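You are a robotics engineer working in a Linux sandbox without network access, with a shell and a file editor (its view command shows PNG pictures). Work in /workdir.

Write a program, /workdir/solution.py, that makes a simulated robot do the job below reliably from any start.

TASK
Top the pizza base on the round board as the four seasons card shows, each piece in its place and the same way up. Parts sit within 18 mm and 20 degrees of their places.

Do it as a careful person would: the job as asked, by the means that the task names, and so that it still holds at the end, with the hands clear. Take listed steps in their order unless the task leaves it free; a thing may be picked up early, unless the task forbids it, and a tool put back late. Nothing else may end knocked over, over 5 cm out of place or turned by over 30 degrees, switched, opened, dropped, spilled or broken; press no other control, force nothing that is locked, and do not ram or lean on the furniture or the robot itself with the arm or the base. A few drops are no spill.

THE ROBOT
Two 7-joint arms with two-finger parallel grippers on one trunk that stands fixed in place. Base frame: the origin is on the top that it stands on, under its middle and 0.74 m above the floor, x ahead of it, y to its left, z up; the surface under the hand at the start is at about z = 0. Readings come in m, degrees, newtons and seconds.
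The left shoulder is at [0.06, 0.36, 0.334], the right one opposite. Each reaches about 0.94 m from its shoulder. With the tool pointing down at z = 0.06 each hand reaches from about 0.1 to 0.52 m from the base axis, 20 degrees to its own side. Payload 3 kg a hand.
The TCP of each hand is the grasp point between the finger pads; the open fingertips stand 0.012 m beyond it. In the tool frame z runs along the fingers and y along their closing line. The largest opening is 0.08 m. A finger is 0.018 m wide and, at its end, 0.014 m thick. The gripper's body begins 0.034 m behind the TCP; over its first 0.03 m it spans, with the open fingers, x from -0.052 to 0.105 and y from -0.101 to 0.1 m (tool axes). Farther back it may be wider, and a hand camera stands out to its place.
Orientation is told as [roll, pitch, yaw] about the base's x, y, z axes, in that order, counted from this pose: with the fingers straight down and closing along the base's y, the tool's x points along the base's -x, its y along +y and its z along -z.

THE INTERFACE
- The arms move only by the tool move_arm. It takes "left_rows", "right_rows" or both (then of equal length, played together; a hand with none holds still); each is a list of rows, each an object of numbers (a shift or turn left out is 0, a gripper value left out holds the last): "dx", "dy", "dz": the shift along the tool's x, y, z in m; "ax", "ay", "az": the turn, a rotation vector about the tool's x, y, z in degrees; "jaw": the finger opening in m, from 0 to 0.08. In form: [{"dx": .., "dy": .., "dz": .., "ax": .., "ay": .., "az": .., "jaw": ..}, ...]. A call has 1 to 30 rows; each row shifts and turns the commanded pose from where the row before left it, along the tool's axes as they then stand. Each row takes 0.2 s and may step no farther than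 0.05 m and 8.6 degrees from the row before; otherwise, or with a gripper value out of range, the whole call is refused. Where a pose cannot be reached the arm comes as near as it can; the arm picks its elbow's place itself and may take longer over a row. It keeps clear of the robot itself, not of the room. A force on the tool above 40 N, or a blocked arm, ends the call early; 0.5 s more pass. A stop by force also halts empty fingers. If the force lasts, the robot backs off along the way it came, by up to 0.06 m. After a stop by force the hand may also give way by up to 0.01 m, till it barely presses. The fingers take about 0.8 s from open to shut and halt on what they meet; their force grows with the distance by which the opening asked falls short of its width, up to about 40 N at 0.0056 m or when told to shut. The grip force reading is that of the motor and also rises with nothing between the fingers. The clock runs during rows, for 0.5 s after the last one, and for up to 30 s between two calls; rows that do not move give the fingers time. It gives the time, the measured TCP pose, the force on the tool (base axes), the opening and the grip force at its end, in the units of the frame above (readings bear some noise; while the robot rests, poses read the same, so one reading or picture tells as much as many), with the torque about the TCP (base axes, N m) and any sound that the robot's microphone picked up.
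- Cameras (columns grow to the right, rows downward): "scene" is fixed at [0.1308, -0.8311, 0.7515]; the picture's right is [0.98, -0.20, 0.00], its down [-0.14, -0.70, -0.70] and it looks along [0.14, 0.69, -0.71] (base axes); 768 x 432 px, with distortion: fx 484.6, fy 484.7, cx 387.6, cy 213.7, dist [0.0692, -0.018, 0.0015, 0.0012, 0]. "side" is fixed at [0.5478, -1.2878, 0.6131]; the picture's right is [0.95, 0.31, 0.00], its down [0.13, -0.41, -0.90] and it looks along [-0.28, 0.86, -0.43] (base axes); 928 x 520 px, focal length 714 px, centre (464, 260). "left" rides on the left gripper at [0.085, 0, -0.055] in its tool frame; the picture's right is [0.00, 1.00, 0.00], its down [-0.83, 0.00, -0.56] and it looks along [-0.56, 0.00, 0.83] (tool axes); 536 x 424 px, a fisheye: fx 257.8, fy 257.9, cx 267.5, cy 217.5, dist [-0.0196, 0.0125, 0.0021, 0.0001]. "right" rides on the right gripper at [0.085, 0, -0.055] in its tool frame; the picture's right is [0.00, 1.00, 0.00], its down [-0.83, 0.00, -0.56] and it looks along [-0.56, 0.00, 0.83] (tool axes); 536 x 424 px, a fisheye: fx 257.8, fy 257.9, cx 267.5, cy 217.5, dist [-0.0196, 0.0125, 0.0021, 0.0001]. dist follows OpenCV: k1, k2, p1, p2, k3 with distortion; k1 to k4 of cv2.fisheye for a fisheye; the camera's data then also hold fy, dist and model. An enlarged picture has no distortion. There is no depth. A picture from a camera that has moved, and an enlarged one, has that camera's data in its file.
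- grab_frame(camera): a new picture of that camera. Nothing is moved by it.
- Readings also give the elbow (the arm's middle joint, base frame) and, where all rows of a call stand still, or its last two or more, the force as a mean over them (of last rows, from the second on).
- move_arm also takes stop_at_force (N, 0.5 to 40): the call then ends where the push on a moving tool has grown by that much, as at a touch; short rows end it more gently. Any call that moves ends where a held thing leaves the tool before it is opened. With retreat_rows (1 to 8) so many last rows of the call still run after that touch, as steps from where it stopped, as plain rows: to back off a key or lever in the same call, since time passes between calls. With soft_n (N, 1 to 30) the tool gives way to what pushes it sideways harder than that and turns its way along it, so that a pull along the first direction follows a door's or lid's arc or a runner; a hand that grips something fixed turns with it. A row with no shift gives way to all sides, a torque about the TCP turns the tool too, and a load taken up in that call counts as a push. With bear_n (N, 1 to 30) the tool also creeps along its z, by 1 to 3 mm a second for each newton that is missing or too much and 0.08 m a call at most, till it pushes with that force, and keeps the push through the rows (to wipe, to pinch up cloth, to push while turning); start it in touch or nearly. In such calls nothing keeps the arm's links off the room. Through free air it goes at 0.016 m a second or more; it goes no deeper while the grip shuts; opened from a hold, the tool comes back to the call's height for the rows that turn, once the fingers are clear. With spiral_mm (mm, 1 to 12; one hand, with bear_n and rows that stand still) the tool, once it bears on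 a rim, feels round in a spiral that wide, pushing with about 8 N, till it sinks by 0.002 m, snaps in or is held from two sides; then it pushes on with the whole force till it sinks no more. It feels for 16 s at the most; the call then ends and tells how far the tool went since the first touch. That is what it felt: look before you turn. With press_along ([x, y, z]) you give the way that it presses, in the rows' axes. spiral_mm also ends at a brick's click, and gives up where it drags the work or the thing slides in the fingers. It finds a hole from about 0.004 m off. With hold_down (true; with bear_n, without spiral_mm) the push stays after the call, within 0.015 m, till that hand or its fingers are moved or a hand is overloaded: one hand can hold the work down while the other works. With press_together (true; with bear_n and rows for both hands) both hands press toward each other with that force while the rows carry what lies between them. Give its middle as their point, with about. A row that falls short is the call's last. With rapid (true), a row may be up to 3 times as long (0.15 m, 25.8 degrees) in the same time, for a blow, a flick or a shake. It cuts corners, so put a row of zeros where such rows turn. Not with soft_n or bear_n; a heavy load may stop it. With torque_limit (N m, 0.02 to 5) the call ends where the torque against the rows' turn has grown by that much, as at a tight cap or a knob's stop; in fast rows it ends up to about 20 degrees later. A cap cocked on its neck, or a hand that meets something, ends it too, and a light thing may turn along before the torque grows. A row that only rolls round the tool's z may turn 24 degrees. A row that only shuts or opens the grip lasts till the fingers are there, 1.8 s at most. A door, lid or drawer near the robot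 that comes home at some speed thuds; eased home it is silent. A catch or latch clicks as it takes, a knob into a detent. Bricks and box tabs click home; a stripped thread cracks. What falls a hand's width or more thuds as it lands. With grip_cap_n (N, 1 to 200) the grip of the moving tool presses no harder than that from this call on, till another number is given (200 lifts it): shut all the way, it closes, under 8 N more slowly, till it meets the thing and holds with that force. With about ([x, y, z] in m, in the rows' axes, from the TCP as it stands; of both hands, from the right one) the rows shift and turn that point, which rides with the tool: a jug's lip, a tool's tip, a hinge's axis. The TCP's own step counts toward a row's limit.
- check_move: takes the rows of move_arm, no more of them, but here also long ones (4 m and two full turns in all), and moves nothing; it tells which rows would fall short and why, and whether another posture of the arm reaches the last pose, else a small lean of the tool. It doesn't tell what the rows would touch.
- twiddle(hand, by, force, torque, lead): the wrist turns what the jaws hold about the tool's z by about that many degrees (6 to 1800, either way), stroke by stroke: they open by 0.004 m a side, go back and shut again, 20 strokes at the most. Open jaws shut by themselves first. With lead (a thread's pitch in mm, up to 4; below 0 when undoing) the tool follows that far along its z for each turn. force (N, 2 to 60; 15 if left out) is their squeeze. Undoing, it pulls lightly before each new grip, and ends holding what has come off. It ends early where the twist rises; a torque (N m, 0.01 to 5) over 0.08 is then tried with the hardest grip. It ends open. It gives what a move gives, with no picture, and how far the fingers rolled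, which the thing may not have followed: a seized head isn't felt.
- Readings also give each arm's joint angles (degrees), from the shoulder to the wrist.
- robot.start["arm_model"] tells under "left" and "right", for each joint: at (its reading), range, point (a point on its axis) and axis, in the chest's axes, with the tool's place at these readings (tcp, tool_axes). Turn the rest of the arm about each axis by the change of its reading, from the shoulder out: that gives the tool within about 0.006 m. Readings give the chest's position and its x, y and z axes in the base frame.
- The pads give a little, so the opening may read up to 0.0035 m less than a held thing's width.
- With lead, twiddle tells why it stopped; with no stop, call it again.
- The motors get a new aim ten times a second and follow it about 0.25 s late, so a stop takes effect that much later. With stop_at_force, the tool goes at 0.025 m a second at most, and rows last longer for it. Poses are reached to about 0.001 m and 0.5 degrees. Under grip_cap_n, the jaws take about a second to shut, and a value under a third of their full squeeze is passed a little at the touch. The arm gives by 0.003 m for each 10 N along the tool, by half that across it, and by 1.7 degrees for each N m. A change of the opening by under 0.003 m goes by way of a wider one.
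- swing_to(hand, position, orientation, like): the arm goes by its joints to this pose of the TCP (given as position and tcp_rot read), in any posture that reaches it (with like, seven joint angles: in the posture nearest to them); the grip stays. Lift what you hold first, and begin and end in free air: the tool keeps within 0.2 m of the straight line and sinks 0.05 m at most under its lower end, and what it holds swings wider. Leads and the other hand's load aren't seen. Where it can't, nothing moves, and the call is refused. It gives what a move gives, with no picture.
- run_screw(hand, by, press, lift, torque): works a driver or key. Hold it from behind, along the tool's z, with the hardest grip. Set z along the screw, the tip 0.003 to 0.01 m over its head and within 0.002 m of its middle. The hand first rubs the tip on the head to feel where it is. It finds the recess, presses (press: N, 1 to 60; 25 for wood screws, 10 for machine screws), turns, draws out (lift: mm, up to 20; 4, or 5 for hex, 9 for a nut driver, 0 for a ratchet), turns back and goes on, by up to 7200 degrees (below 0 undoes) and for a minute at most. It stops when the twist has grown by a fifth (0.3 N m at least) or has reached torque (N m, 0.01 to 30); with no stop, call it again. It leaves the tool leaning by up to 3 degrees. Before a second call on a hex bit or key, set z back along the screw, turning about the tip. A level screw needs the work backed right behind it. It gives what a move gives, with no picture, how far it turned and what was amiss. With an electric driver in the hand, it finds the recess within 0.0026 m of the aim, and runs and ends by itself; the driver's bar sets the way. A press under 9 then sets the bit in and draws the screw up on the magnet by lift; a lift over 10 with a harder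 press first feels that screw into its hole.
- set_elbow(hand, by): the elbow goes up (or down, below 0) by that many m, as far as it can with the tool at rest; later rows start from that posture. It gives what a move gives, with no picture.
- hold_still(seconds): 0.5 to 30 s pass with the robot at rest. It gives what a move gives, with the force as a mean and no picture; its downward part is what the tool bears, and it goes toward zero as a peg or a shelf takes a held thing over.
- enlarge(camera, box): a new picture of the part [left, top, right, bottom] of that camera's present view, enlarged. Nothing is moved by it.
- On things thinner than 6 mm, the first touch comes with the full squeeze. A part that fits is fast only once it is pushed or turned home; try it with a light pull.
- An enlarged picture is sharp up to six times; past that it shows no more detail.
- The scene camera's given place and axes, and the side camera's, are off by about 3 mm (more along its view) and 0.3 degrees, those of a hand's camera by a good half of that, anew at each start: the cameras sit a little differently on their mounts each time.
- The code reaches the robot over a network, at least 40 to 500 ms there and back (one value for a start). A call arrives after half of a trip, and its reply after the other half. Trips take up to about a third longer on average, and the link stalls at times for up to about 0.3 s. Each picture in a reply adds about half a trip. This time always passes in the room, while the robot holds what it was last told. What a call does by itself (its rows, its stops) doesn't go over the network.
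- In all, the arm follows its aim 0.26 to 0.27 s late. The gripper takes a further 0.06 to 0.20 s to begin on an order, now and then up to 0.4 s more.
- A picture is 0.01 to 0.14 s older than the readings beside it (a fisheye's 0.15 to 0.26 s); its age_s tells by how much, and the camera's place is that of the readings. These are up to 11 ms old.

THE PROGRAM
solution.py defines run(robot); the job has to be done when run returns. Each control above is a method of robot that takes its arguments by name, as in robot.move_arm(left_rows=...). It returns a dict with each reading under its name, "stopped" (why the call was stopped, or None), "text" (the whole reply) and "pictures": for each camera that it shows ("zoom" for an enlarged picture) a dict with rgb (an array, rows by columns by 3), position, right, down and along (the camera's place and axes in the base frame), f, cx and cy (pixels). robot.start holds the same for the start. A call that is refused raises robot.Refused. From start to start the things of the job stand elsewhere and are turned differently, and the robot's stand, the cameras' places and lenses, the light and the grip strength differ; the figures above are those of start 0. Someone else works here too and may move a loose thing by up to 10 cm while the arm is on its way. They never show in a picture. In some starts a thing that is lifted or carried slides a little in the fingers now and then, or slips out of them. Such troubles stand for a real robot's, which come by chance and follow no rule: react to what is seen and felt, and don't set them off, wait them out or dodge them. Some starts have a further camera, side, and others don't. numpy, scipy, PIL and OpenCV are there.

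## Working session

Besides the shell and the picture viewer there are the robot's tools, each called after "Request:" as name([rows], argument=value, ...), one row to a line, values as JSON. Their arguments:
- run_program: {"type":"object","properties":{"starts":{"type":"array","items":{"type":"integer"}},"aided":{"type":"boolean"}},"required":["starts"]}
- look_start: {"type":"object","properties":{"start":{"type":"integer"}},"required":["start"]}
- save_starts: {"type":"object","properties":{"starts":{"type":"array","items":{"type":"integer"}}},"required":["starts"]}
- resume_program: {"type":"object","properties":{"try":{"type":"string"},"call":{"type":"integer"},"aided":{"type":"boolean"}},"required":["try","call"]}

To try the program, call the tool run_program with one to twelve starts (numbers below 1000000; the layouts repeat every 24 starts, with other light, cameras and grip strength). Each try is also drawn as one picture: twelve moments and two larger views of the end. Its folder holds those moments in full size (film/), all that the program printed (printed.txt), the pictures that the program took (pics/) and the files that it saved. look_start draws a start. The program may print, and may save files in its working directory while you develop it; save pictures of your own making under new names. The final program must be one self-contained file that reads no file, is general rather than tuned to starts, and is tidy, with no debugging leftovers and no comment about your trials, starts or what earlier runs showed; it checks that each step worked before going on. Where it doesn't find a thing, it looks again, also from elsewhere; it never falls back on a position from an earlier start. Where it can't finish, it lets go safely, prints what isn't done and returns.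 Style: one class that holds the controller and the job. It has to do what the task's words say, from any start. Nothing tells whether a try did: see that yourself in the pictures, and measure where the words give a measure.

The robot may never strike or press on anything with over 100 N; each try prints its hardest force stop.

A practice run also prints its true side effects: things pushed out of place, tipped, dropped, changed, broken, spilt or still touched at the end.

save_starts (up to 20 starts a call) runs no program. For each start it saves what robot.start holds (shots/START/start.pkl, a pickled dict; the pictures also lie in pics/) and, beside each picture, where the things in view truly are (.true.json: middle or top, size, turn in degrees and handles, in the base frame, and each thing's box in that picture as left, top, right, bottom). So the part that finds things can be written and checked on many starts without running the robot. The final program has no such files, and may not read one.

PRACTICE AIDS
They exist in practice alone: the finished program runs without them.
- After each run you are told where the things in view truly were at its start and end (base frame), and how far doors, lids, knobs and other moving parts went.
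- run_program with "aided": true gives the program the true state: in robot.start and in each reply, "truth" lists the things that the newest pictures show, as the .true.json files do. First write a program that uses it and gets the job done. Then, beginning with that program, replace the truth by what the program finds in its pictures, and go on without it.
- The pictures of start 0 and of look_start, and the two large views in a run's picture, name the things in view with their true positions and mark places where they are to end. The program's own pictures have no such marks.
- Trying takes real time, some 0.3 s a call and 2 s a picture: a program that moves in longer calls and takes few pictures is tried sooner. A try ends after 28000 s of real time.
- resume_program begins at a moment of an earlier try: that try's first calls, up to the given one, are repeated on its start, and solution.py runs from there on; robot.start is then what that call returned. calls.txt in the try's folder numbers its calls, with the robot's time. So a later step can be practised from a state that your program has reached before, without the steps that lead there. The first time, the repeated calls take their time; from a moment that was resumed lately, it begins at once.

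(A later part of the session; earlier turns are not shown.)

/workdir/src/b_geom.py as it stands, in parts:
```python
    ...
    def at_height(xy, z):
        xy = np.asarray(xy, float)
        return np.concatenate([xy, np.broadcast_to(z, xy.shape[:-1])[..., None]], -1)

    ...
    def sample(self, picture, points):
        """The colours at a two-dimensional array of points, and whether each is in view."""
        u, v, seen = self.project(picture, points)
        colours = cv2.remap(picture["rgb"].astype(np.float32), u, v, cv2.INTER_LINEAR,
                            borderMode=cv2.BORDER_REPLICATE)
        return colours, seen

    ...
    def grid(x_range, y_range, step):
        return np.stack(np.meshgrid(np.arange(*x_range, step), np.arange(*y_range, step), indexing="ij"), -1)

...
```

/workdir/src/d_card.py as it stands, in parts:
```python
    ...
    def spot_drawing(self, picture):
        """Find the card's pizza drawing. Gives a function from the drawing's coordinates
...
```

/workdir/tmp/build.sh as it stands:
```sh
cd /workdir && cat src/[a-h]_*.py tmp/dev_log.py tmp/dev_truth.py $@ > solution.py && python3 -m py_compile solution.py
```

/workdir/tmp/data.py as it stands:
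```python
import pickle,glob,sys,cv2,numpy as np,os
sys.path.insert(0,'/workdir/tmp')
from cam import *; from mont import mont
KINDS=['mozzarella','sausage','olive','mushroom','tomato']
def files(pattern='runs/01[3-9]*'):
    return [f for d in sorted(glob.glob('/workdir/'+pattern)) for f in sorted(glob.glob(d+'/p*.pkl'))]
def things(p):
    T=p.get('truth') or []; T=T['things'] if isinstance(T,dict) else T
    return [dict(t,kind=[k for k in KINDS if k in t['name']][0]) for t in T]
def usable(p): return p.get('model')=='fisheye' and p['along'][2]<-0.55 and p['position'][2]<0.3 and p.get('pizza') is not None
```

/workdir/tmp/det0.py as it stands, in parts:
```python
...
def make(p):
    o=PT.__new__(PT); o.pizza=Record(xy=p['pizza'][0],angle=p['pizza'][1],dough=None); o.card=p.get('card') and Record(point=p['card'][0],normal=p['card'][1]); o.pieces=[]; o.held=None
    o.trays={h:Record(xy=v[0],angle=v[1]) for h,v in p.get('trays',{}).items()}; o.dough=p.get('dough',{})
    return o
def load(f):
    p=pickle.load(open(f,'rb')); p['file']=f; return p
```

View /workdir/runs/043_start235/film.png

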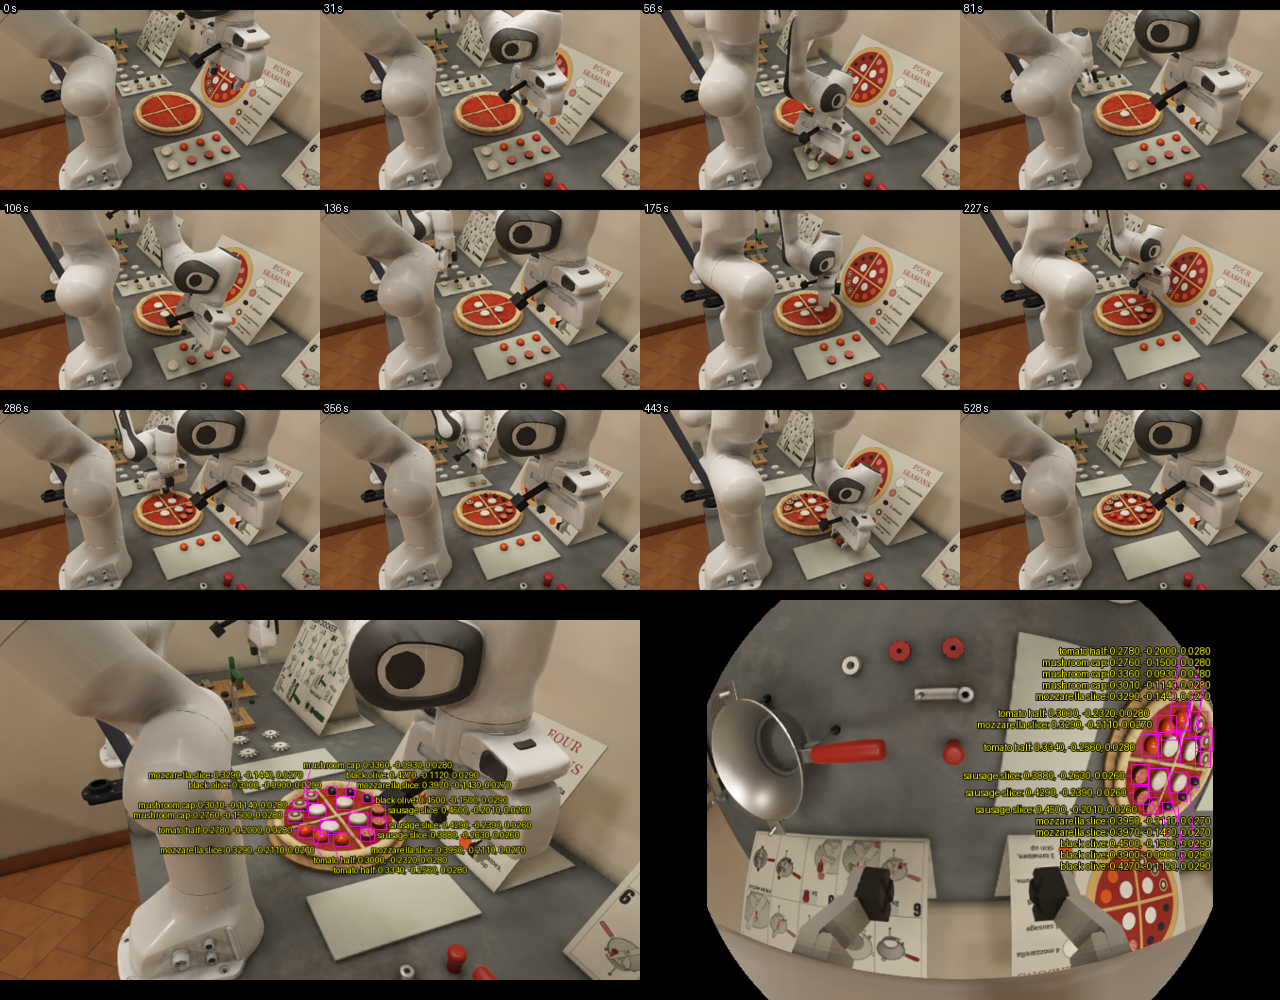

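```bash
cd /workdir/tmp; cat det0.py | head -40; python3 - <<'E'
from det0 import *
d='/workdir/runs/043_start233'
fs=sorted(glob.glob(d+'/p[0-9]*.pkl'))
for f in fs[-5:]:
    p=load(f)
    print(f,[(t['name'],t['tilt'],t['centre']) for t in things(p) if t['tilt']>5])
p=load(fs[-1]); T=p['truth']; print(T if not isinstance(T,dict) else T.keys())
T=T['things'] if isinstance(T,dict) else T
print([t for t in T if 'olive' in t['name']])
E
grep -n -B12 -A14 RECOVER ../runs/043_start233/log.txt | grep -v RESID | cut -c1-260
```

```text
import sys; sys.path.insert(0,'/workdir/tmp')
from data import *
import time
src=''.join(open('/workdir/src/'+f).read() for f in sorted(os.listdir('/workdir/src')) if f[0] in 'abcdefgh')
ns={}; exec(compile(src,'src','exec'),ns); PT=ns['PizzaTopper']; Record=ns['Record']
def make(p):
    o=PT.__new__(PT); o.pizza=Record(xy=p['pizza'][0],angle=p['pizza'][1],dough=None); o.card=p.get('card') and Record(point=p['card'][0],normal=p['card'][1]); o.pieces=[]; o.held=None
    o.trays={h:Record(xy=v[0],angle=v[1]) for h,v in p.get('trays',{}).items()}; o.dough=p.get('dough',{})
    return o
def load(f):
    p=pickle.load(open(f,'rb')); p['file']=f; return p
/workdir/runs/043_start233/p076.pkl [('black olive', 180, [0.383, -0.1, 0.029])]
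/workdir/runs/043_start233/p077.pkl [('black olive', 180, [0.383, -0.1, 0.029])]
/workdir/runs/043_start233/p078.pkl [('black olive', 180, [0.383, -0.1, 0.029])]
/workdir/runs/043_start233/p079.pkl [('black olive', 180, [0.383, -0.1, 0.029])]
/workdir/runs/043_start233/p080.pkl [('black olive', 180, [0.383, -0.1, 0.029])]
[{'name': 'mozzarella slice', 'centre': [0.389, -0.217, 0.027], 'size': [0.038, 0.036, 0.013], 'yaw': -114.0, 'tilt': 0, 'foot_top_z': [0.02, 0.033]}, {'name': 'sausage slice', 'centre': [0.447, -0.211, 0.026], 'size': [0.03, 0.029, 0.012], 'yaw': -35.0, 'tilt': 0, 'foot_top_z': [0.02, 0.032]}, {'name': 'sausage slice', 'centre': [0.383, -0.271, 0.026], 'size': [0.03, 0.029, 0.012], 'yaw': 62.0, 'tilt': 0, 'foot_top_z': [0.02, 0.032]}, {'name': 'sausage slice', 'centre': [0.421, -0.248, 0.026], 'size': [0.03, 0.029, 0.012], 'yaw': -13.0, 'tilt': 0, 'foot_top_z': [0.02, 0.032]}, {'name': 'mozzarella slice', 'centre': [0.389, -0.154, 0.027], 'size': [0.038, 0.036, 0.013], 'yaw': -56.0, 'tilt': 0, 'foot_top_z': [0.02, 0.033]}, {'name': 'black olive', 'centre': [0.443, -0.162, 0.029], 'size': [0.025, 0.019, 0.018], 'yaw': 90.0, 'tilt': 0, 'foot_top_z': [0.02, 0.038]}, {'name': 'black olive', 'centre': [0.383, -0.1, 0.029], 'size': [0.025, 0.019, 0.018], 'yaw': -85.0, 'tilt': 180, 'foot_top_z': [0.02, 0.038]}, {'name': 'black olive', 'centre': [0.42, -0.124, 0.029], 'size': [0.025, 0.019, 0.018], 'yaw': 91.0, 'tilt': 0, 'foot_top_z': [0.02, 0.038]}, {'name': 'mozzarella slice', 'centre': [0.322, -0.154, 0.027], 'size': [0.038, 0.036, 0.013], 'yaw': 50.0, 'tilt': 0, 'foot_top_z': [0.02, 0.033]}, {'name': 'mushroom cap', 'centre': [0.27, -0.16, 0.028], 'size': [0.032, 0.031, 0.016], 'yaw': 85.0, 'tilt': 0, 'foot_top_z': [0.02, 0.036]}, {'name': 'mushroom cap',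 'centre': [0.29, -0.122, 0.028], 'size': [0.032, 0.031, 0.016], 'yaw': 63.0, 'tilt': 0, 'foot_top_z': [0.02, 0.036]}, {'name': 'mushroom cap', 'centre': [0.33, -0.099, 0.028], 'size': [0.032, 0.031, 0.016], 'yaw': 38.0, 'tilt': 0, 'foot_top_z': [0.02, 0.036]}, {'name': 'mozzarella slice', 'centre': [0.326, -0.219, 0.027], 'size': [0.038, 0.036, 0.013], 'yaw': 67.0, 'tilt': 0, 'foot_top_z': [0.02, 0.033]}, {'name': 'tomato half', 'centre': [0.293, -0.247, 0.028], 'size': [0.03, 0.029, 0.017], 'yaw': 161.0, 'tilt': 0, 'foot_top_z': [0.02, 0.037]}, {'name': 'tomato half', 'centre': [0.331, -0.271, 0.028], 'size': [0.03, 0.029, 0.017], 'yaw': -110.0, 'tilt': 0, 'foot_top_z': [0.02, 0.037]}, {'name': 'tomato half', 'centre': [0.27, -0.212, 0.028], 'size': [0.03, 0.029, 0.017], 'yaw': -161.0, 'tilt': 0, 'foot_top_z': [0.02, 0.037]}]
[{'name': 'black olive', 'centre': [0.443, -0.162, 0.029], 'size': [0.025, 0.019, 0.018], 'yaw': 90.0, 'tilt': 0, 'foot_top_z': [0.02, 0.038]}, {'name': 'black olive', 'centre': [0.383, -0.1, 0.029], 'size': [0.025, 0.019, 0.018], 'yaw': -85.0, 'tilt': 180, 'foot_top_z': [0.02, 0.038]}, {'name': 'black olive', 'centre': [0.42, -0.124, 0.029], 'size': [0.025, 0.019, 0.018], 'yaw': 91.0, 'tilt': 0, 'foot_top_z': [0.02, 0.038]}]
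342-   PLAN olive left [0.321 0.108] cost 3.34 lean 0 hold 0.0055 take_yaw 42 lay_yaw -86.2 lay_z 0.026
343-148 move_arm move<move<go<travel t=278.6 left rows=8 pos=[0.321, 0.109, 0.0558] rot=[0.0, 0.0, 41.9] F=[0.2, -0.6, -0.9] gap=0.0326 g=0.1 q=[80, 12, -28, 160, 33, 11, 62] {'grip_cap_n': 200}
345-149 grab_frame snap<snap<take<take {'camera': 'left'}
346-   picture 43
347-   sees oliv(254,113,0) oliv(322,108,42) mush(315,41) mush(249,49)
348-150 move_arm move<move<take<take t=282.0 left rows=11 pos=[0.3193, 0.1072, 0.0263] rot=[0.0, 0.0, 41.9] F=[0.5, -0.7, -0.3] gap=0.0326 g=0.1 q=[70, 19, -16, 157, 45, 7, 53] {'stop_at_force': 3}
350-151 move_arm move<move<shut<take t=284.1 left rows=1 pos=[0.3195, 0.1072, 0.0261] rot=[0.0, 0.0, 42.3] F=[0.0, 0.1, 0.0] gap=0.0178 g=6.7 q=[70, 19, -16, 157, 45, 7, 53] {'grip_cap_n': 7}
352-152 move_arm move<move<go<travel t=288.7 left rows=22 pos=[0.3652, -0.1634, 0.0726] rot=[0.0, 0.3, -73.5] F=[0.2, 0.3, -0.1] gap=0.0001 g=23.2 q=[68, 33, -8, 114, 8, 34, -19] {} STOP stopped in row 20 (left hand): the held thing left the tool; the commande
354:   RECOVER the olive slipped from the fingers
355-153 move_arm move<move<recover<recover t=289.9 left rows=3 pos=[0.3635, -0.1637, 0.0974] rot=[0.0, 0.2, -73.4] F=[0.4, 0.3, 0.6] gap=0.0001 g=22.8 q=[68, 30, -8, 115, 7, 36, -18] {}
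357-154 move_arm move<move<go<travel t=293.0 left rows=12 pos=[0.3332, -0.0271, 0.1993] rot=[-0.2, -0.2, -0.2] F=[1.2, 0.1, -0.2] gap=0.0602 g=0.0 q=[76, -1, -21, 142, -1, 39, 55] {}
359-155 grab_frame snap<snap<view<look {'camera': 'left'}
360-   picture 44
361-   sees oliv(254,113,4) mozz(321,-156) mozz(388,-157) mozz(389,-221) mozz(325,-223) oliv(418,-126,-90) oliv(327,-110,-60) mush(247,51) mush(315,46) mush(378,40)
362-156 move_arm move<move<go<travel t=297.7 left rows=11 pos=[0.3509, -0.1637, 0.1096] rot=[-0.1, 0.2, -59.8] F=[0.2, 0.9, -0.2] gap=0.0602 g=0.0 q=[72, 28, -11, 116, 8, 37, -5] {}
364-157 grab_frame snap<snap<view<look {'camera': 'left'}
365-   picture 45
366-   sees oliv(328,-108,-60) mozz(389,-154) mozz(321,-154) mozz(325,-222) oliv(420,-124,-86)
367-   PLAN olive left [ 0.328 -0.108] cost 5.38 lean 0 hold 0.006 take_yaw -60 lay_yaw -86.5 lay_z 0.0265
368-158 move_arm move<move<go<travel t=300.6 left rows=6 pos=[0.3288, -0.108, 0.0687] rot=[-0.1, 0.1, -59.9] F=[0.1, 0.5, 0.7] gap=0.0331 g=0.1 q=[70, 26, -10, 129, 9, 26, -6] {'grip_cap_n': 200}
```

```bash
cd /workdir/tmp; python3 - <<'E'
from det0 import *
d='/workdir/runs/043_start233'
rows=[]
for n in (46,47,48,49,50,51,52,76):
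    p=load(d+'/p%03d.pkl'%n); o=make(p); row=[]
    for t in [t for t in things(p) if t['kind']=='olive']:
        c=np.array(t['centre']); g=o.grid((-0.02,0.02),(-0.02,0.02),0.00025)[::-1,::-1]
        col,seen=o.sample(p,o.at_height(c[:2]+g,c[2]))
        im=np.clip((col/255)**0.6*255,0,255).astype(np.uint8).copy()
        cv2.putText(im,'%d t%d'%(n,t['tilt']),(3,14),0,0.5,(255,255,0),1); row.append(im)
    while len(row)<3: row.append(np.zeros((160,160,3),np.uint8))
    rows.append(np.vstack(row[:3]))
cv2.imwrite('ol.png',np.hstack(rows)[...,::-1])
E
```

```text
(no output)
```

View /workdir/tmp/ol.png

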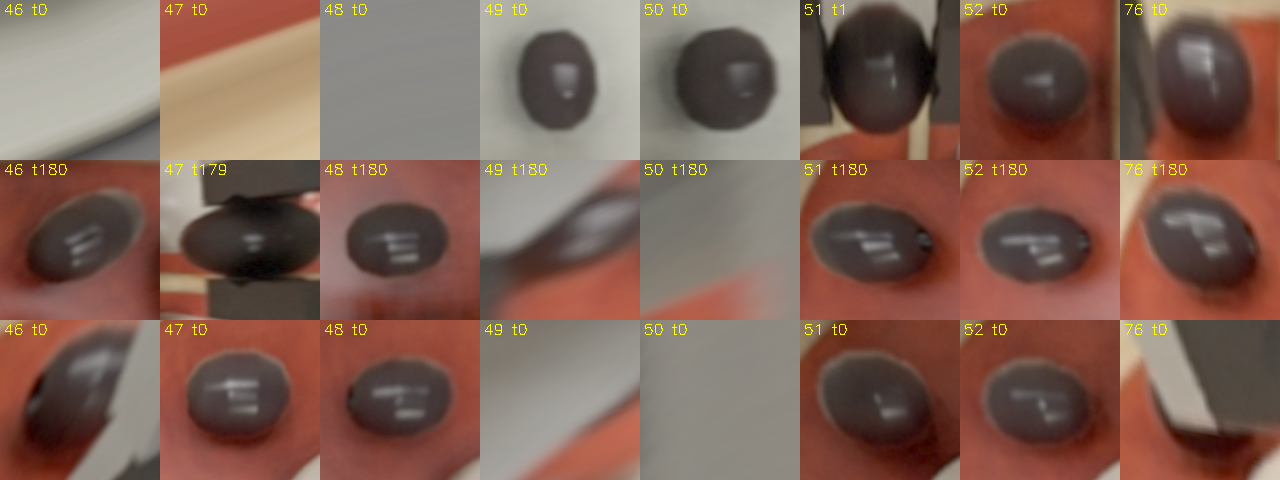

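```bash
cd /workdir/tmp; python3 - <<'E'
from det0 import *
d='/workdir/runs/043_start233'
for n in (2,3):
    p=load(d+'/p%03d.pkl'%n); o=make(p)
    s=o.spot_drawing(p)
    if s is None: print(n,'none'); continue
    sheet=o.grid((-1.4,1.4),(-1.4,3.2),0.004)[::-1,:,::-1]
    dirs=s(sheet); dirs/=np.linalg.norm(dirs,axis=-1,keepdims=True)
    col,seen=o.sample(p,p['position']+dirs)
    cv2.imwrite('cardv.png',np.clip(col,0,255).astype(np.uint8)[...,::-1]); print(n,col.shape)
E
```

```text
2 (700, 1150, 3)
3 (700, 1150, 3)
```

View /workdir/tmp/cardv.png

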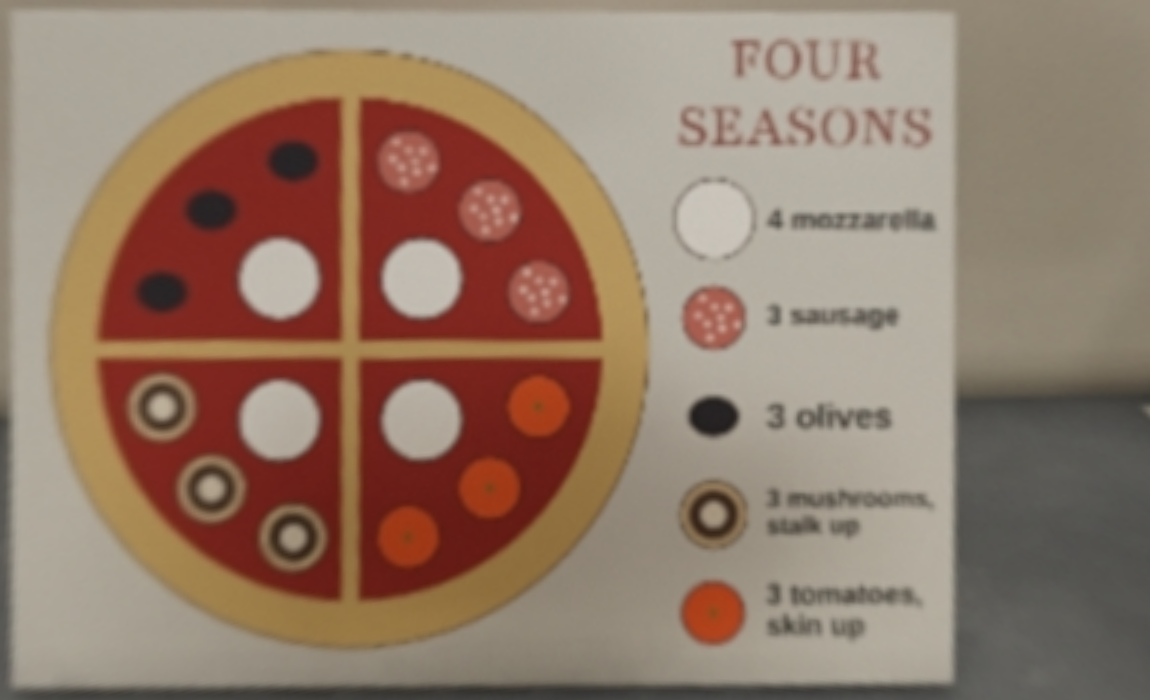

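```bash
cd /workdir; cat tmp/probe_scatter2.py; sh tmp/build.sh tmp/probe_scatter2.py
```

```text
class Probe(Dev):
    USE_TRUTH = True
    def run(self):
        self.find_pizza(); self.read_card()
        for hand in self.SIDES: self.survey(hand)
        rng = np.random.default_rng(int(abs(self.robot.start['pictures']['scene']['position'][0]) * 1e6))
        def free_spot(hand):
            s = self.SIDES[hand]
            for _ in range(200):
                zone = rng.integers(4)
                if zone == 0: xy = self.pizza.xy + self.turn(rng.uniform(0, 360)) @ (rng.uniform(0.02, 0.105), 0)
                elif zone == 1: xy = self.pizza.xy + (rng.uniform(-0.08, 0.1), s * rng.uniform(0.16, 0.21))
                elif zone == 2: xy = self.pizza.xy + (rng.uniform(-0.07, 0.11), s * rng.uniform(0.2, 0.345))
                else: xy = self.pizza.xy + self.turn(rng.uniform(0, 360)) @ (rng.uniform(0.04, 0.095), 0)
                r = np.linalg.norm(xy - self.pizza.xy)
                if not 0.11 < r < 0.168 and min(np.linalg.norm(p.xy - xy) for p in self.pieces) > 0.042: return xy
        jobs = [('tomato', 1), ('mushroom', 1), ('tomato', 1), ('mushroom', 1), ('sausage', 0), ('sausage', 0), ('mozzarella', 0), ('mozzarella', 0), ('olive', 0), ('olive', 0), ('tomato', 0), ('mushroom', 0)]
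        for kind, flip in jobs:
            try:
                piece = max((p for p in self.pieces if p.kind == kind and not p.flipped and p.floor == self.TRAY_Z), key=lambda p: p.xy[0] + rng.uniform(0, 0.1))
                hand = 'left' if piece.xy[1] > self.pizza.xy[1] else 'right'
                last = self.OTHER[hand] if flip else hand
                goal = free_spot(last); angle = rng.uniform(-50, 50)
                self.work_with(hand)
                plan = self.plan_transfer(hand, piece, piece.xy if flip else goal, angle)
                taker = self.plan_transfer(last, Record(kind=kind, xy=goal, angle=0.0, floor=self.floor_under(goal)), goal, 0.0)
                if np.inf in (plan.cost, taker.cost): continue
                self.take(plan)
                if flip: self.turn_over(taker)
                plan = self.held
                self.lower(self.grip_pose(goal, plan.lay_z, plan.lay_yaw, plan.lean)); self.let_go()
                self.look(goal, self.CLOSE_LOOK_Z, plan.lay_yaw)
                self.travel(last, self.grip_pose(goal, self.floor_under(goal) + 0.035, plan.lay_yaw, plan.lean), jaw=plan.opening, rest=2); self.snap(last)
            except self.Setback as e:
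                print('Setback', e)
                with suppress(self.Setback): self.recover()
        self.park(self.hand)
        print('calls', self.robot.n)

def run(robot):
    L = Logged(robot); first = Probe(L); first.run()
    L.start = dict(first.state, pictures={})
    L.f.write('   ===== SECOND PART\n'); print('second part')
    second = Dev(L); second.n = first.n; second.run()
```

Request:
run_program(starts=[107,123,141,152,240,241], aided=true)

```text
start 107: the program ran to its end; ended at 1620 s after 870 calls; force stops 2, the hardest at 40 N; side effects: none; picture: runs/044_start107/film.png
truly, at the start (base frame, m): mozzarella slice middle [0.257, -0.49, 0.015], turned -87.0 degrees; sausage slice middle [0.323, -0.487, 0.014], turned -50.0 degrees; sausage slice middle [0.389, -0.484, 0.014], turned -13.0 degrees; sausage slice middle [0.455, -0.481, 0.014], turned 24.0 degrees; mozzarella slice middle [0.232, 0.116, 0.015], turned -35.0 degrees; black olive middle [0.297, 0.11, 0.017], turned 2.0 degrees; black olive middle [0.363, 0.103, 0.017], turned 39.0 degrees; black olive middle [0.429, 0.097, 0.017], turned 76.0 degrees; mozzarella slice middle [0.223, 0.052, 0.015], turned 25.0 degrees; mushroom cap middle [0.288, 0.046, 0.016], turned 62.0 degrees; mushroom cap middle [0.354, 0.04, 0.016], turned 99.0 degrees; mushroom cap middle [0.42, 0.034, 0.016], turned 136.0 degrees; mozzarella slice middle [0.257, -0.426, 0.015], turned 93.0 degrees; tomato half middle [0.323, -0.423, 0.016], turned 130.0 degrees; tomato half middle [0.389, -0.42, 0.016], turned 167.0 degrees; tomato half middle [0.455, -0.417, 0.016], turned -156.0 degrees
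truly, at the end (base frame, m): mozzarella slice middle [0.391, -0.215, 0.027], turned -38.0 degrees; sausage slice middle [0.384, -0.269, 0.026], turned 25.0 degrees; sausage slice middle [0.446, -0.216, 0.026], turned 169.0 degrees; sausage slice middle [0.423, -0.252, 0.026], turned -28.0 degrees; mozzarella slice middle [0.33, -0.217, 0.027], turned -172.0 degrees; black olive middle [0.447, -0.161, 0.029], turned 89.0 degrees; black olive middle [0.384, -0.101, 0.029], turned 91.0 degrees; black olive middle [0.424, -0.122, 0.029], turned -90.0 degrees; mozzarella slice middle [0.394, -0.157, 0.027], turned 43.0 degrees; mushroom cap middle [0.292, -0.12, 0.028], turned 42.0 degrees; mushroom cap middle [0.334, -0.101, 0.028], turned -36.0 degrees; mushroom cap middle [0.282, -0.157, 0.028], turned -113.0 degrees; mozzarella slice middle [0.324, -0.157, 0.027], turned 111.0 degrees; tomato half middle [0.333, -0.27, 0.028], turned -113.0 degrees; tomato half middle [0.275, -0.212, 0.028], turned -76.0 degrees; tomato half middle [0.299, -0.247, 0.028], turned 156.0 degrees
calls 221
second part
Setback: the sausage is no longer under the hand.
Setback: the sausage is no longer under the hand.
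Setback: something is in the way of the mozzarella.
Setback: the sausage is no longer under the hand.
Setback: something is in the way of the mozzarella.
Setback: the sausage is no longer under the hand.
Setback: the sausage is no longer under the hand.
Setback: the fingers met something above the olive.
Setback: the fingers met something above the olive.
Setback: the tomato is no longer under the hand.
Setback: the fingers did not close well on the tomato.
Setback: the fingers did not close well on the tomato.
Setback: the fingers met something above the tomato.
Setback: the tomato slipped from the fingers.
Setback: the fingers did not close well on the tomato.
Setback: the tomato slipped from the fingers.
Setback: the tomato slipped from the fingers.
Setback: the tomato slipped from the fingers.
Setback: the tomato slipped from the fingers.
Setback: the tomato slipped from the fingers.
All 16 pieces lie in their places.

start 123: the program ran to its end; ended at 1273 s after 604 calls; force stops 0; side effects: none; picture: runs/044_start123/film.png
truly, at the start (base frame, m): mozzarella slice middle [0.24, -0.484, 0.015], turned -82.0 degrees; sausage slice middle [0.306, -0.475, 0.014], turned -45.0 degrees; sausage slice middle [0.371, -0.466, 0.014], turned -8.0 degrees; sausage slice middle [0.437, -0.457, 0.014], turned 29.0 degrees; mozzarella slice middle [0.277, 0.115, 0.015], turned -35.0 degrees; black olive middle [0.343, 0.109, 0.017], turned 2.0 degrees; black olive middle [0.409, 0.104, 0.017], turned 39.0 degrees; black olive middle [0.474, 0.098, 0.017], turned 76.0 degrees; mozzarella slice middle [0.269, 0.052, 0.015], turned 25.0 degrees; mushroom cap middle [0.334, 0.046, 0.016], turned 62.0 degrees; mushroom cap middle [0.4, 0.04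, 0.016], turned 99.0 degrees; mushroom cap middle [0.466, 0.035, 0.016], turned 136.0 degrees; mozzarella slice middle [0.235, -0.42, 0.015], turned 98.0 degrees; tomato half middle [0.3, -0.411, 0.016], turned 135.0 degrees; tomato half middle [0.365, -0.402, 0.016], turned 172.0 degrees; tomato half middle [0.431, -0.393, 0.016], turned -151.0 degrees
truly, at the end (base frame, m): mozzarella slice middle [0.391, -0.215, 0.026], turned -126.0 degrees; sausage slice middle [0.445, -0.21, 0.026], turned -29.0 degrees; sausage slice middle [0.422, -0.246, 0.026], turned -28.0 degrees; sausage slice middle [0.384, -0.269, 0.026], turned -3.0 degrees; mozzarella slice middle [0.391, -0.153, 0.026], turned -159.0 degrees; black olive middle [0.446, -0.154, 0.029], turned -90.0 degrees; black olive middle [0.421, -0.12, 0.029], turned -90.0 degrees; black olive middle [0.384, -0.095, 0.029], turned -91.0 degrees; mozzarella slice middle [0.325, -0.216, 0.026], turned -154.0 degrees; mushroom cap middle [0.332, -0.095, 0.028], turned -44.0 degrees; mushroom cap middle [0.272, -0.157, 0.028], turned 54.0 degrees; mushroom cap middle [0.296, -0.121, 0.028], turned -155.0 degrees; mozzarella slice middle [0.327, -0.151, 0.026], turned 150.0 degrees; tomato half middle [0.333, -0.268, 0.028], turned 99.0 degrees; tomato half middle [0.294, -0.247, 0.028], turned 121.0 degrees; tomato half middle [0.273, -0.21, 0.028], turned -180.0 degrees
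calls 218
second part
Setback: the mushroom could not be turned over.
Setback: the mushroom could not be turned over.
Setback: the mushroom could not be turned over.
All 16 pieces lie in their places.

start 141: the program ran to its end; ended at 2052 s after 960 calls; force stops 0; side effects: none; picture: runs/044_start141/film.png
truly, at the start (base frame, m): mozzarella slice middle [0.262, -0.464, 0.015], turned -93.0 degrees; sausage slice middle [0.328, -0.468, 0.014], turned -56.0 degrees; sausage slice middle [0.394, -0.472, 0.014], turned -19.0 degrees; sausage slice middle [0.46, -0.476, 0.014], turned 18.0 degrees; mozzarella slice middle [0.276, 0.109, 0.015], turned -37.0 degrees; black olive middle [0.341, 0.101, 0.017], turned 0.0 degrees; black olive middle [0.407, 0.093, 0.017], turned 37.0 degrees; black olive middle [0.472, 0.086, 0.017], turned 74.0 degrees; mozzarella slice middle [0.265, 0.046, 0.015], turned 23.0 degrees; mushroom cap middle [0.331, 0.038, 0.016], turned 60.0 degrees; mushroom cap middle [0.396, 0.03, 0.016], turned 97.0 degrees; mushroom cap middle [0.462, 0.022, 0.016], turned 134.0 degrees; mozzarella slice middle [0.269, -0.4, 0.015], turned 87.0 degrees; tomato half middle [0.335, -0.404, 0.016], turned 124.0 degrees; tomato half middle [0.401, -0.408, 0.016], turned 161.0 degrees; tomato half middle [0.467, -0.412, 0.016], turned -162.0 degrees
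truly, at the end (base frame, m): mozzarella slice middle [0.389, -0.153, 0.027], turned -108.0 degrees; sausage slice middle [0.421, -0.25, 0.026], turned 48.0 degrees; sausage slice middle [0.385, -0.271, 0.026], turned 156.0 degrees; sausage slice middle [0.445, -0.213, 0.026], turned 18.0 degrees; mozzarella slice middle [0.326, -0.217, 0.032], turned -42.0 degrees; black olive middle [0.352, 0.105, 0.017], turned 0.0 degrees; black olive middle [0.448, -0.159, 0.029], turned -97.0 degrees; black olive middle [0.383, -0.1, 0.029], turned -88.0 degrees; mozzarella slice middle [0.323, -0.154, 0.027], turned 28.0 degrees; mushroom cap middle [0.334, -0.099, 0.028], turned -40.0 degrees; mushroom cap middle [0.299, -0.123, 0.028], turned -91.0 degrees; mushroom cap middle [0.439, -0.132, 0.028], turned -5.0 degrees; mozzarella slice middle [0.391, -0.222, 0.027], turned -179.0 degrees; tomato half middle [0.272, -0.213, 0.028], turned 128.0 degrees; tomato half middle [0.345, -0.238, 0.03], turned -71.0 degrees; tomato half middle [0.295, -0.25, 0.028], turned -99.0 degrees
calls 222
second part
Setback: the fingers did not close well on the mushroom.
Setback: something is in the way of the mozzarella.
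Setback: the fingers did not close well on the mushroom.
Setback: something is in the way of the mozzarella.
Setback: the fingers did not close well on the mushroom.
Setback: the mushroom slipped from the fingers.
Setback: something is in the way of the mozzarella.
Setback: the fingers did not close well on the mushroom.
Setback: the fingers did not close well on the mushroom.
Setback: the fingers did not close well on the mushroom.
Setback: the mushroom slipped from the fingers.
Setback: the fingers did not close well on the mushroom.
Setback: the fingers did not close well on the mushroom.
Setback: the fingers did not close well on the mushroom.
Setback: the mushroom slipped from the fingers.
Setback: something is in the way of the olive.
Setback: something is in the way of the olive.
Setback: something is in the way of the olive.
Setback: something is in the way of the olive.
Setback: something is in the way of the olive.
Setback: something is in the way of the olive.
Setback: something is in the way of the olive.
Setback: something is in the way of the olive.
Setback: something is in the way of the olive.
Setback: something is in the way of the olive.
Not done: places still lack olive, mushroom, tomato.

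start 152: the program ran to its end; ended at 1224 s after 596 calls; force stops 0; side effects: none; picture: runs/044_start152/film.png
truly, at the start (base frame, m): mozzarella slice middle [0.283, -0.459, 0.015], turned -90.0 degrees; sausage slice middle [0.349, -0.459, 0.014], turned -53.0 degrees; sausage slice middle [0.415, -0.459, 0.014], turned -16.0 degrees; sausage slice middle [0.481, -0.458, 0.014], turned 21.0 degrees; mozzarella slice middle [0.268, 0.09, 0.015], turned -24.0 degrees; black olive middle [0.334, 0.097, 0.017], turned 13.0 degrees; black olive middle [0.4, 0.104, 0.017], turned 50.0 degrees; black olive middle [0.465, 0.111, 0.017], turned 87.0 degrees; mozzarella slice middle [0.272, 0.026, 0.015], turned 36.0 degrees; mushroom cap middle [0.338, 0.033, 0.016], turned 73.0 degrees; mushroom cap middle [0.403, 0.04, 0.016], turned 110.0 degrees; mushroom cap middle [0.469, 0.047, 0.016], turned 147.0 degrees; mozzarella slice middle [0.286, -0.395, 0.015], turned 90.0 degrees; tomato half middle [0.352, -0.395, 0.016], turned 127.0 degrees; tomato half middle [0.418, -0.395, 0.016], turned 164.0 degrees; tomato half middle [0.484, -0.394, 0.016], turned -159.0 degrees
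truly, at the end (base frame, m): mozzarella slice middle [0.393, -0.22, 0.027], turned -89.0 degrees; sausage slice middle [0.386, -0.269, 0.026], turned 23.0 degrees; sausage slice middle [0.424, -0.253, 0.026], turned 58.0 degrees; sausage slice middle [0.446, -0.215, 0.026], turned 33.0 degrees; mozzarella slice middle [0.328, -0.153, 0.027], turned -64.0 degrees; black olive middle [0.446, -0.158, 0.029], turned -90.0 degrees; black olive middle [0.386, -0.094, 0.029], turned -91.0 degrees; black olive middle [0.424, -0.125, 0.029], turned -95.0 degrees; mozzarella slice middle [0.33, -0.22, 0.027], turned -179.0 degrees; mushroom cap middle [0.271, -0.161, 0.028], turned 85.0 degrees; mushroom cap middle [0.295, -0.122, 0.028], turned 6.0 degrees; mushroom cap middle [0.332, -0.101, 0.028], turned -66.0 degrees; mozzarella slice middle [0.391, -0.156, 0.027], turned 129.0 degrees; tomato half middle [0.332, -0.272, 0.028], turned 135.0 degrees; tomato half middle [0.273, -0.206, 0.028], turned 47.0 degrees; tomato half middle [0.289, -0.252, 0.028], turned 38.0 degrees
Setback the tomato slipped from the fingers
calls 223
second part
Setback: the olive is no longer under the hand.
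Setback: the tomato slipped from the fingers.
Setback: the tomato is no longer under the hand.
Setback: the fingers did not close well on the tomato.
Setback: the fingers met something above the tomato.
All 16 pieces lie in their places.

start 240: the program ran to its end; ended at 1436 s after 690 calls; force stops 1, the hardest at 40 N; side effects: none; picture: runs/044_start240/film.png
truly, at the start (base frame, m): mozzarella slice middle [0.226, -0.477, 0.015], turned -89.0 degrees; sausage slice middle [0.292, -0.476, 0.014], turned -52.0 degrees; sausage slice middle [0.358, -0.475, 0.014], turned -15.0 degrees; sausage slice middle [0.424, -0.473, 0.014], turned 22.0 degrees; mozzarella slice middle [0.273, 0.114, 0.015], turned -31.0 degrees; black olive middle [0.339, 0.113, 0.017], turned 6.0 degrees; black olive middle [0.405, 0.111, 0.017], turned 43.0 degrees; black olive middle [0.471, 0.109, 0.017], turned 80.0 degrees; mozzarella slice middle [0.268, 0.05, 0.015], turned 29.0 degrees; mushroom cap middle [0.334, 0.049, 0.016], turned 66.0 degrees; mushroom cap middle [0.4, 0.047, 0.016], turned 103.0 degrees; mushroom cap middle [0.466, 0.046, 0.016], turned 140.0 degrees; mozzarella slice middle [0.228, -0.413, 0.015], turned 91.0 degrees; tomato half middle [0.294, -0.412, 0.016], turned 128.0 degrees; tomato half middle [0.36, -0.411, 0.016], turned 165.0 degrees; tomato half middle [0.426, -0.409, 0.016], turned -158.0 degrees
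truly, at the end (base frame, m): mozzarella slice middle [0.323, -0.222, 0.027], turned -36.0 degrees; sausage slice middle [0.385, -0.273, 0.026], turned 21.0 degrees; sausage slice middle [0.467, -0.428, 0.012], turned -19.0 degrees; sausage slice middle [0.419, -0.254, 0.026], turned 21.0 degrees; mozzarella slice middle [0.39, -0.216, 0.027], turned -83.0 degrees; black olive middle [0.444, -0.159, 0.029], turned 88.0 degrees; black olive middle [0.423, -0.121, 0.029], turned 94.0 degrees; black olive middle [0.385, -0.095, 0.029], turned -87.0 degrees; mozzarella slice middle [0.388, -0.155, 0.027], turned 70.0 degrees; mushroom cap middle [0.331, -0.092, 0.028], turned 93.0 degrees; mushroom cap middle [0.275, -0.158, 0.028], turned -146.0 degrees; mushroom cap middle [0.289, -0.12, 0.028], turned -30.0 degrees; mozzarella slice middle [0.325, -0.155, 0.027], turned 47.0 degrees; tomato half middle [0.269, -0.215, 0.028], turned 129.0 degrees; tomato half middle [0.333, -0.272, 0.028], turned 157.0 degrees; tomato half middle [0.293, -0.25, 0.028], turned -38.0 degrees
calls 217
second part
Setback: the sausage is no longer under the hand.
Setback: the sausage is no longer under the hand.
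Setback: the sausage is not where it was seen.
Setback: the sausage is not where it was seen.
Setback: the sausage is no longer under the hand.
Setback: the sausage is not where it was seen.
Setback: the sausage is no longer under the hand.
Setback: the sausage is not where it was seen.
Setback: the mushroom is not where it was seen.
Setback: the mushroom is no longer under the hand.
Setback: the mushroom is no longer under the hand.
Setback: the mushroom is no longer under the hand.
Not done: places still lack sausage.

start 241: the program ran to its end; ended at 1427 s after 631 calls; force stops 0; side effects: none; picture: runs/044_start241/film.png
truly, at the start (base frame, m): mozzarella slice middle [0.258, -0.457, 0.015], turned -99.0 degrees; sausage slice middle [0.324, -0.467, 0.014], turned -62.0 degrees; sausage slice middle [0.389, -0.477, 0.014], turned -25.0 degrees; sausage slice middle [0.454, -0.487, 0.014], turned 12.0 degrees; mozzarella slice middle [0.174, 0.112, 0.015], turned -31.0 degrees; black olive middle [0.24, 0.111, 0.017], turned 6.0 degrees; black olive middle [0.306, 0.109, 0.017], turned 43.0 degrees; black olive middle [0.372, 0.108, 0.017], turned 80.0 degrees; mozzarella slice middle [0.169, 0.048, 0.015], turned 29.0 degrees; mushroom cap middle [0.235, 0.047, 0.016], turned 66.0 degrees; mushroom cap middle [0.301, 0.046, 0.016], turned 103.0 degrees; mushroom cap middle [0.367, 0.044, 0.016], turned 140.0 degrees; mozzarella slice middle [0.271, -0.394, 0.015], turned 81.0 degrees; tomato half middle [0.336, -0.404, 0.016], turned 118.0 degrees; tomato half middle [0.402, -0.414, 0.016], turned 155.0 degrees; tomato half middle [0.467, -0.424, 0.016], turned -168.0 degrees
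truly, at the end (base frame, m): mozzarella slice middle [0.394, -0.157, 0.027], turned -48.0 degrees; sausage slice middle [0.445, -0.219, 0.026], turned -6.0 degrees; sausage slice middle [0.389, -0.277, 0.026], turned -129.0 degrees; sausage slice middle [0.424, -0.252, 0.026], turned 92.0 degrees; mozzarella slice middle [0.326, -0.154, 0.027], turned -84.0 degrees; black olive middle [0.446, -0.165, 0.029], turned -87.0 degrees; black olive middle [0.388, -0.103, 0.029], turned -91.0 degrees; black olive middle [0.426, -0.127, 0.029], turned 93.0 degrees; mozzarella slice middle [0.392, -0.219, 0.027], turned 14.0 degrees; mushroom cap middle [0.336, -0.102, 0.028], turned 55.0 degrees; mushroom cap middle [0.275, -0.163, 0.028], turned 111.0 degrees; mushroom cap middle [0.302, -0.126, 0.028], turned 75.0 degrees; mozzarella slice middle [0.328, -0.226, 0.027], turned -128.0 degrees; tomato half middle [0.331, -0.276, 0.028], turned 88.0 degrees; tomato half middle [0.278, -0.213, 0.028], turned 171.0 degrees; tomato half middle [0.296, -0.252, 0.028], turned 71.0 degrees
calls 221
second part
Setback: the right hand did not get there: out of reach.
Setback: the right hand did not get there: out of reach.
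Setback: the mushroom is no longer under the hand.
All 16 pieces lie in their places.
```

```bash
cd /workdir; for s in 107 240; do echo == $s; grep -n "STOP" runs/044_start$s/log.txt | grep -v "stop_at_force" | grep -v "left the tool" | cut -c1-420; done; echo; grep -n "out of reach" -B8 runs/044_start241/log.txt | cut -c1-250 | head -60
```

```text
== 107
== 240
321:148 move_arm move<move<let_go<run t=325.0 left rows=1 pos=[0.4268, 0.001, 0.0204] rot=[0.2, 0.1, 0.1] F=[-0.6, -0.2, 0.7] gap=0.0378 g=0.0 q=[54, 30, -8, 132, 12, 19, 36] {} STOP stopped in row 1 (left hand): the force on the tool passed its limit at 40 N (the readings are from after the stop); the commanded pose is now the measured one

721-   sees saus(322,-470) mush!(297,-355)
722-   PLAN sausage right [ 0.322 -0.47 ] cost 3.23 lean 6 hold 0.0034 take_yaw -12 lay_yaw 16 lay_z 0.0261
723-324 move_arm move<move<go<travel t=721.2 right rows=5 pos=[0.3484, -0.4763, 0.1061] rot=[0.1, 5.2, -19.1] F=[-0.7, -0.6, -0.2] gap=0.0437 g=0.0 q=[-129, 70, 88, 161, -81, 74, 49] {'grip_cap_n': 200}
724-   RESID right go ok=0 rest=2 d=[26.0, -6.1, 55.2] r=[-0.1, -0.8, -7.1]
725-325 move_arm move<move<go<travel t=722.5 right rows=6 pos=[0.3485, -0.4762, 0.1061] rot=[0.1, 5.2, -19.1] F=[-0.6, 0.4, 0.1] gap=0.0437 g=0.0 q=[-129, 70, 88, 161, -81, 74, 49] {'grip_cap_n': 200}
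726-   RESID right go ok=0 rest=2 d=[26.1, -6.0, 55.2] r=[-0.1, -0.8, -7.1]
727-326 move_arm move<move<go<travel t=723.9 right rows=6 pos=[0.3485, -0.4762, 0.1061] rot=[0.1, 5.2, -19.1] F=[-0.1, 0.1, -0.3] gap=0.0437 g=0.1 q=[-129, 70, 88, 161, -81, 74, 49] {'grip_cap_n': 200}
728-   RESID right go ok=0 rest=2 d=[26.1, -6.0, 55.2] r=[-0.1, -0.8, -7.1]
729:   RECOVER the right hand did not get there: out of reach
--
736-330 move_arm move<move<go<travel t=729.7 right rows=5 pos=[0.3489, -0.4757, 0.1292] rot=[0.0, 5.2, -19.1] F=[0.1, -0.1, -0.2] gap=0.0595 g=0.0 q=[-130, 80, 92, 161, -81, 85, 49] {}
737-   RESID right go ok=0 rest=2 d=[10.3, 0.5, -70.8] r=[0.9, 5.2, -19.1]
738-331 move_arm move<move<go<travel t=731.4 right rows=5 pos=[0.3489, -0.4756, 0.1292] rot=[0.0, 5.2, -19.1] F=[0.1, -0.2, 0.1] gap=0.0595 g=0.0 q=[-130, 80, 92, 161, -81, 85, 49] {}
739-   RESID right go ok=0 rest=2 d=[6.3, 11.5, 19.2] r=[2.6, 4.5, 20.9]
740-332 move_arm move<move<go<travel t=732.5 right rows=5 pos=[0.3489, -0.4757, 0.1292] rot=[0.0, 5.2, -19.1] F=[0.5, -0.1, -0.7] gap=0.0595 g=0.0 q=[-130, 80, 92, 161, -81, 85, 49] {}
741-   RESID right go ok=0 rest=2 d=[6.3, 11.4, 19.2] r=[2.6, 4.5, 20.9]
742-333 move_arm move<move<go<travel t=733.7 right rows=5 pos=[0.3489, -0.4756, 0.1292] rot=[0.0, 5.2, -19.1] F=[0.1, -0.5, 0.1] gap=0.0595 g=0.1 q=[-130, 80, 92, 161, -81, 85, 49] {}
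743-   RESID right go ok=0 rest=2 d=[6.3, 11.5, 19.2] r=[2.6, 4.5, 20.9]
744:   RECOVER the right hand did not get there: out of reach
```

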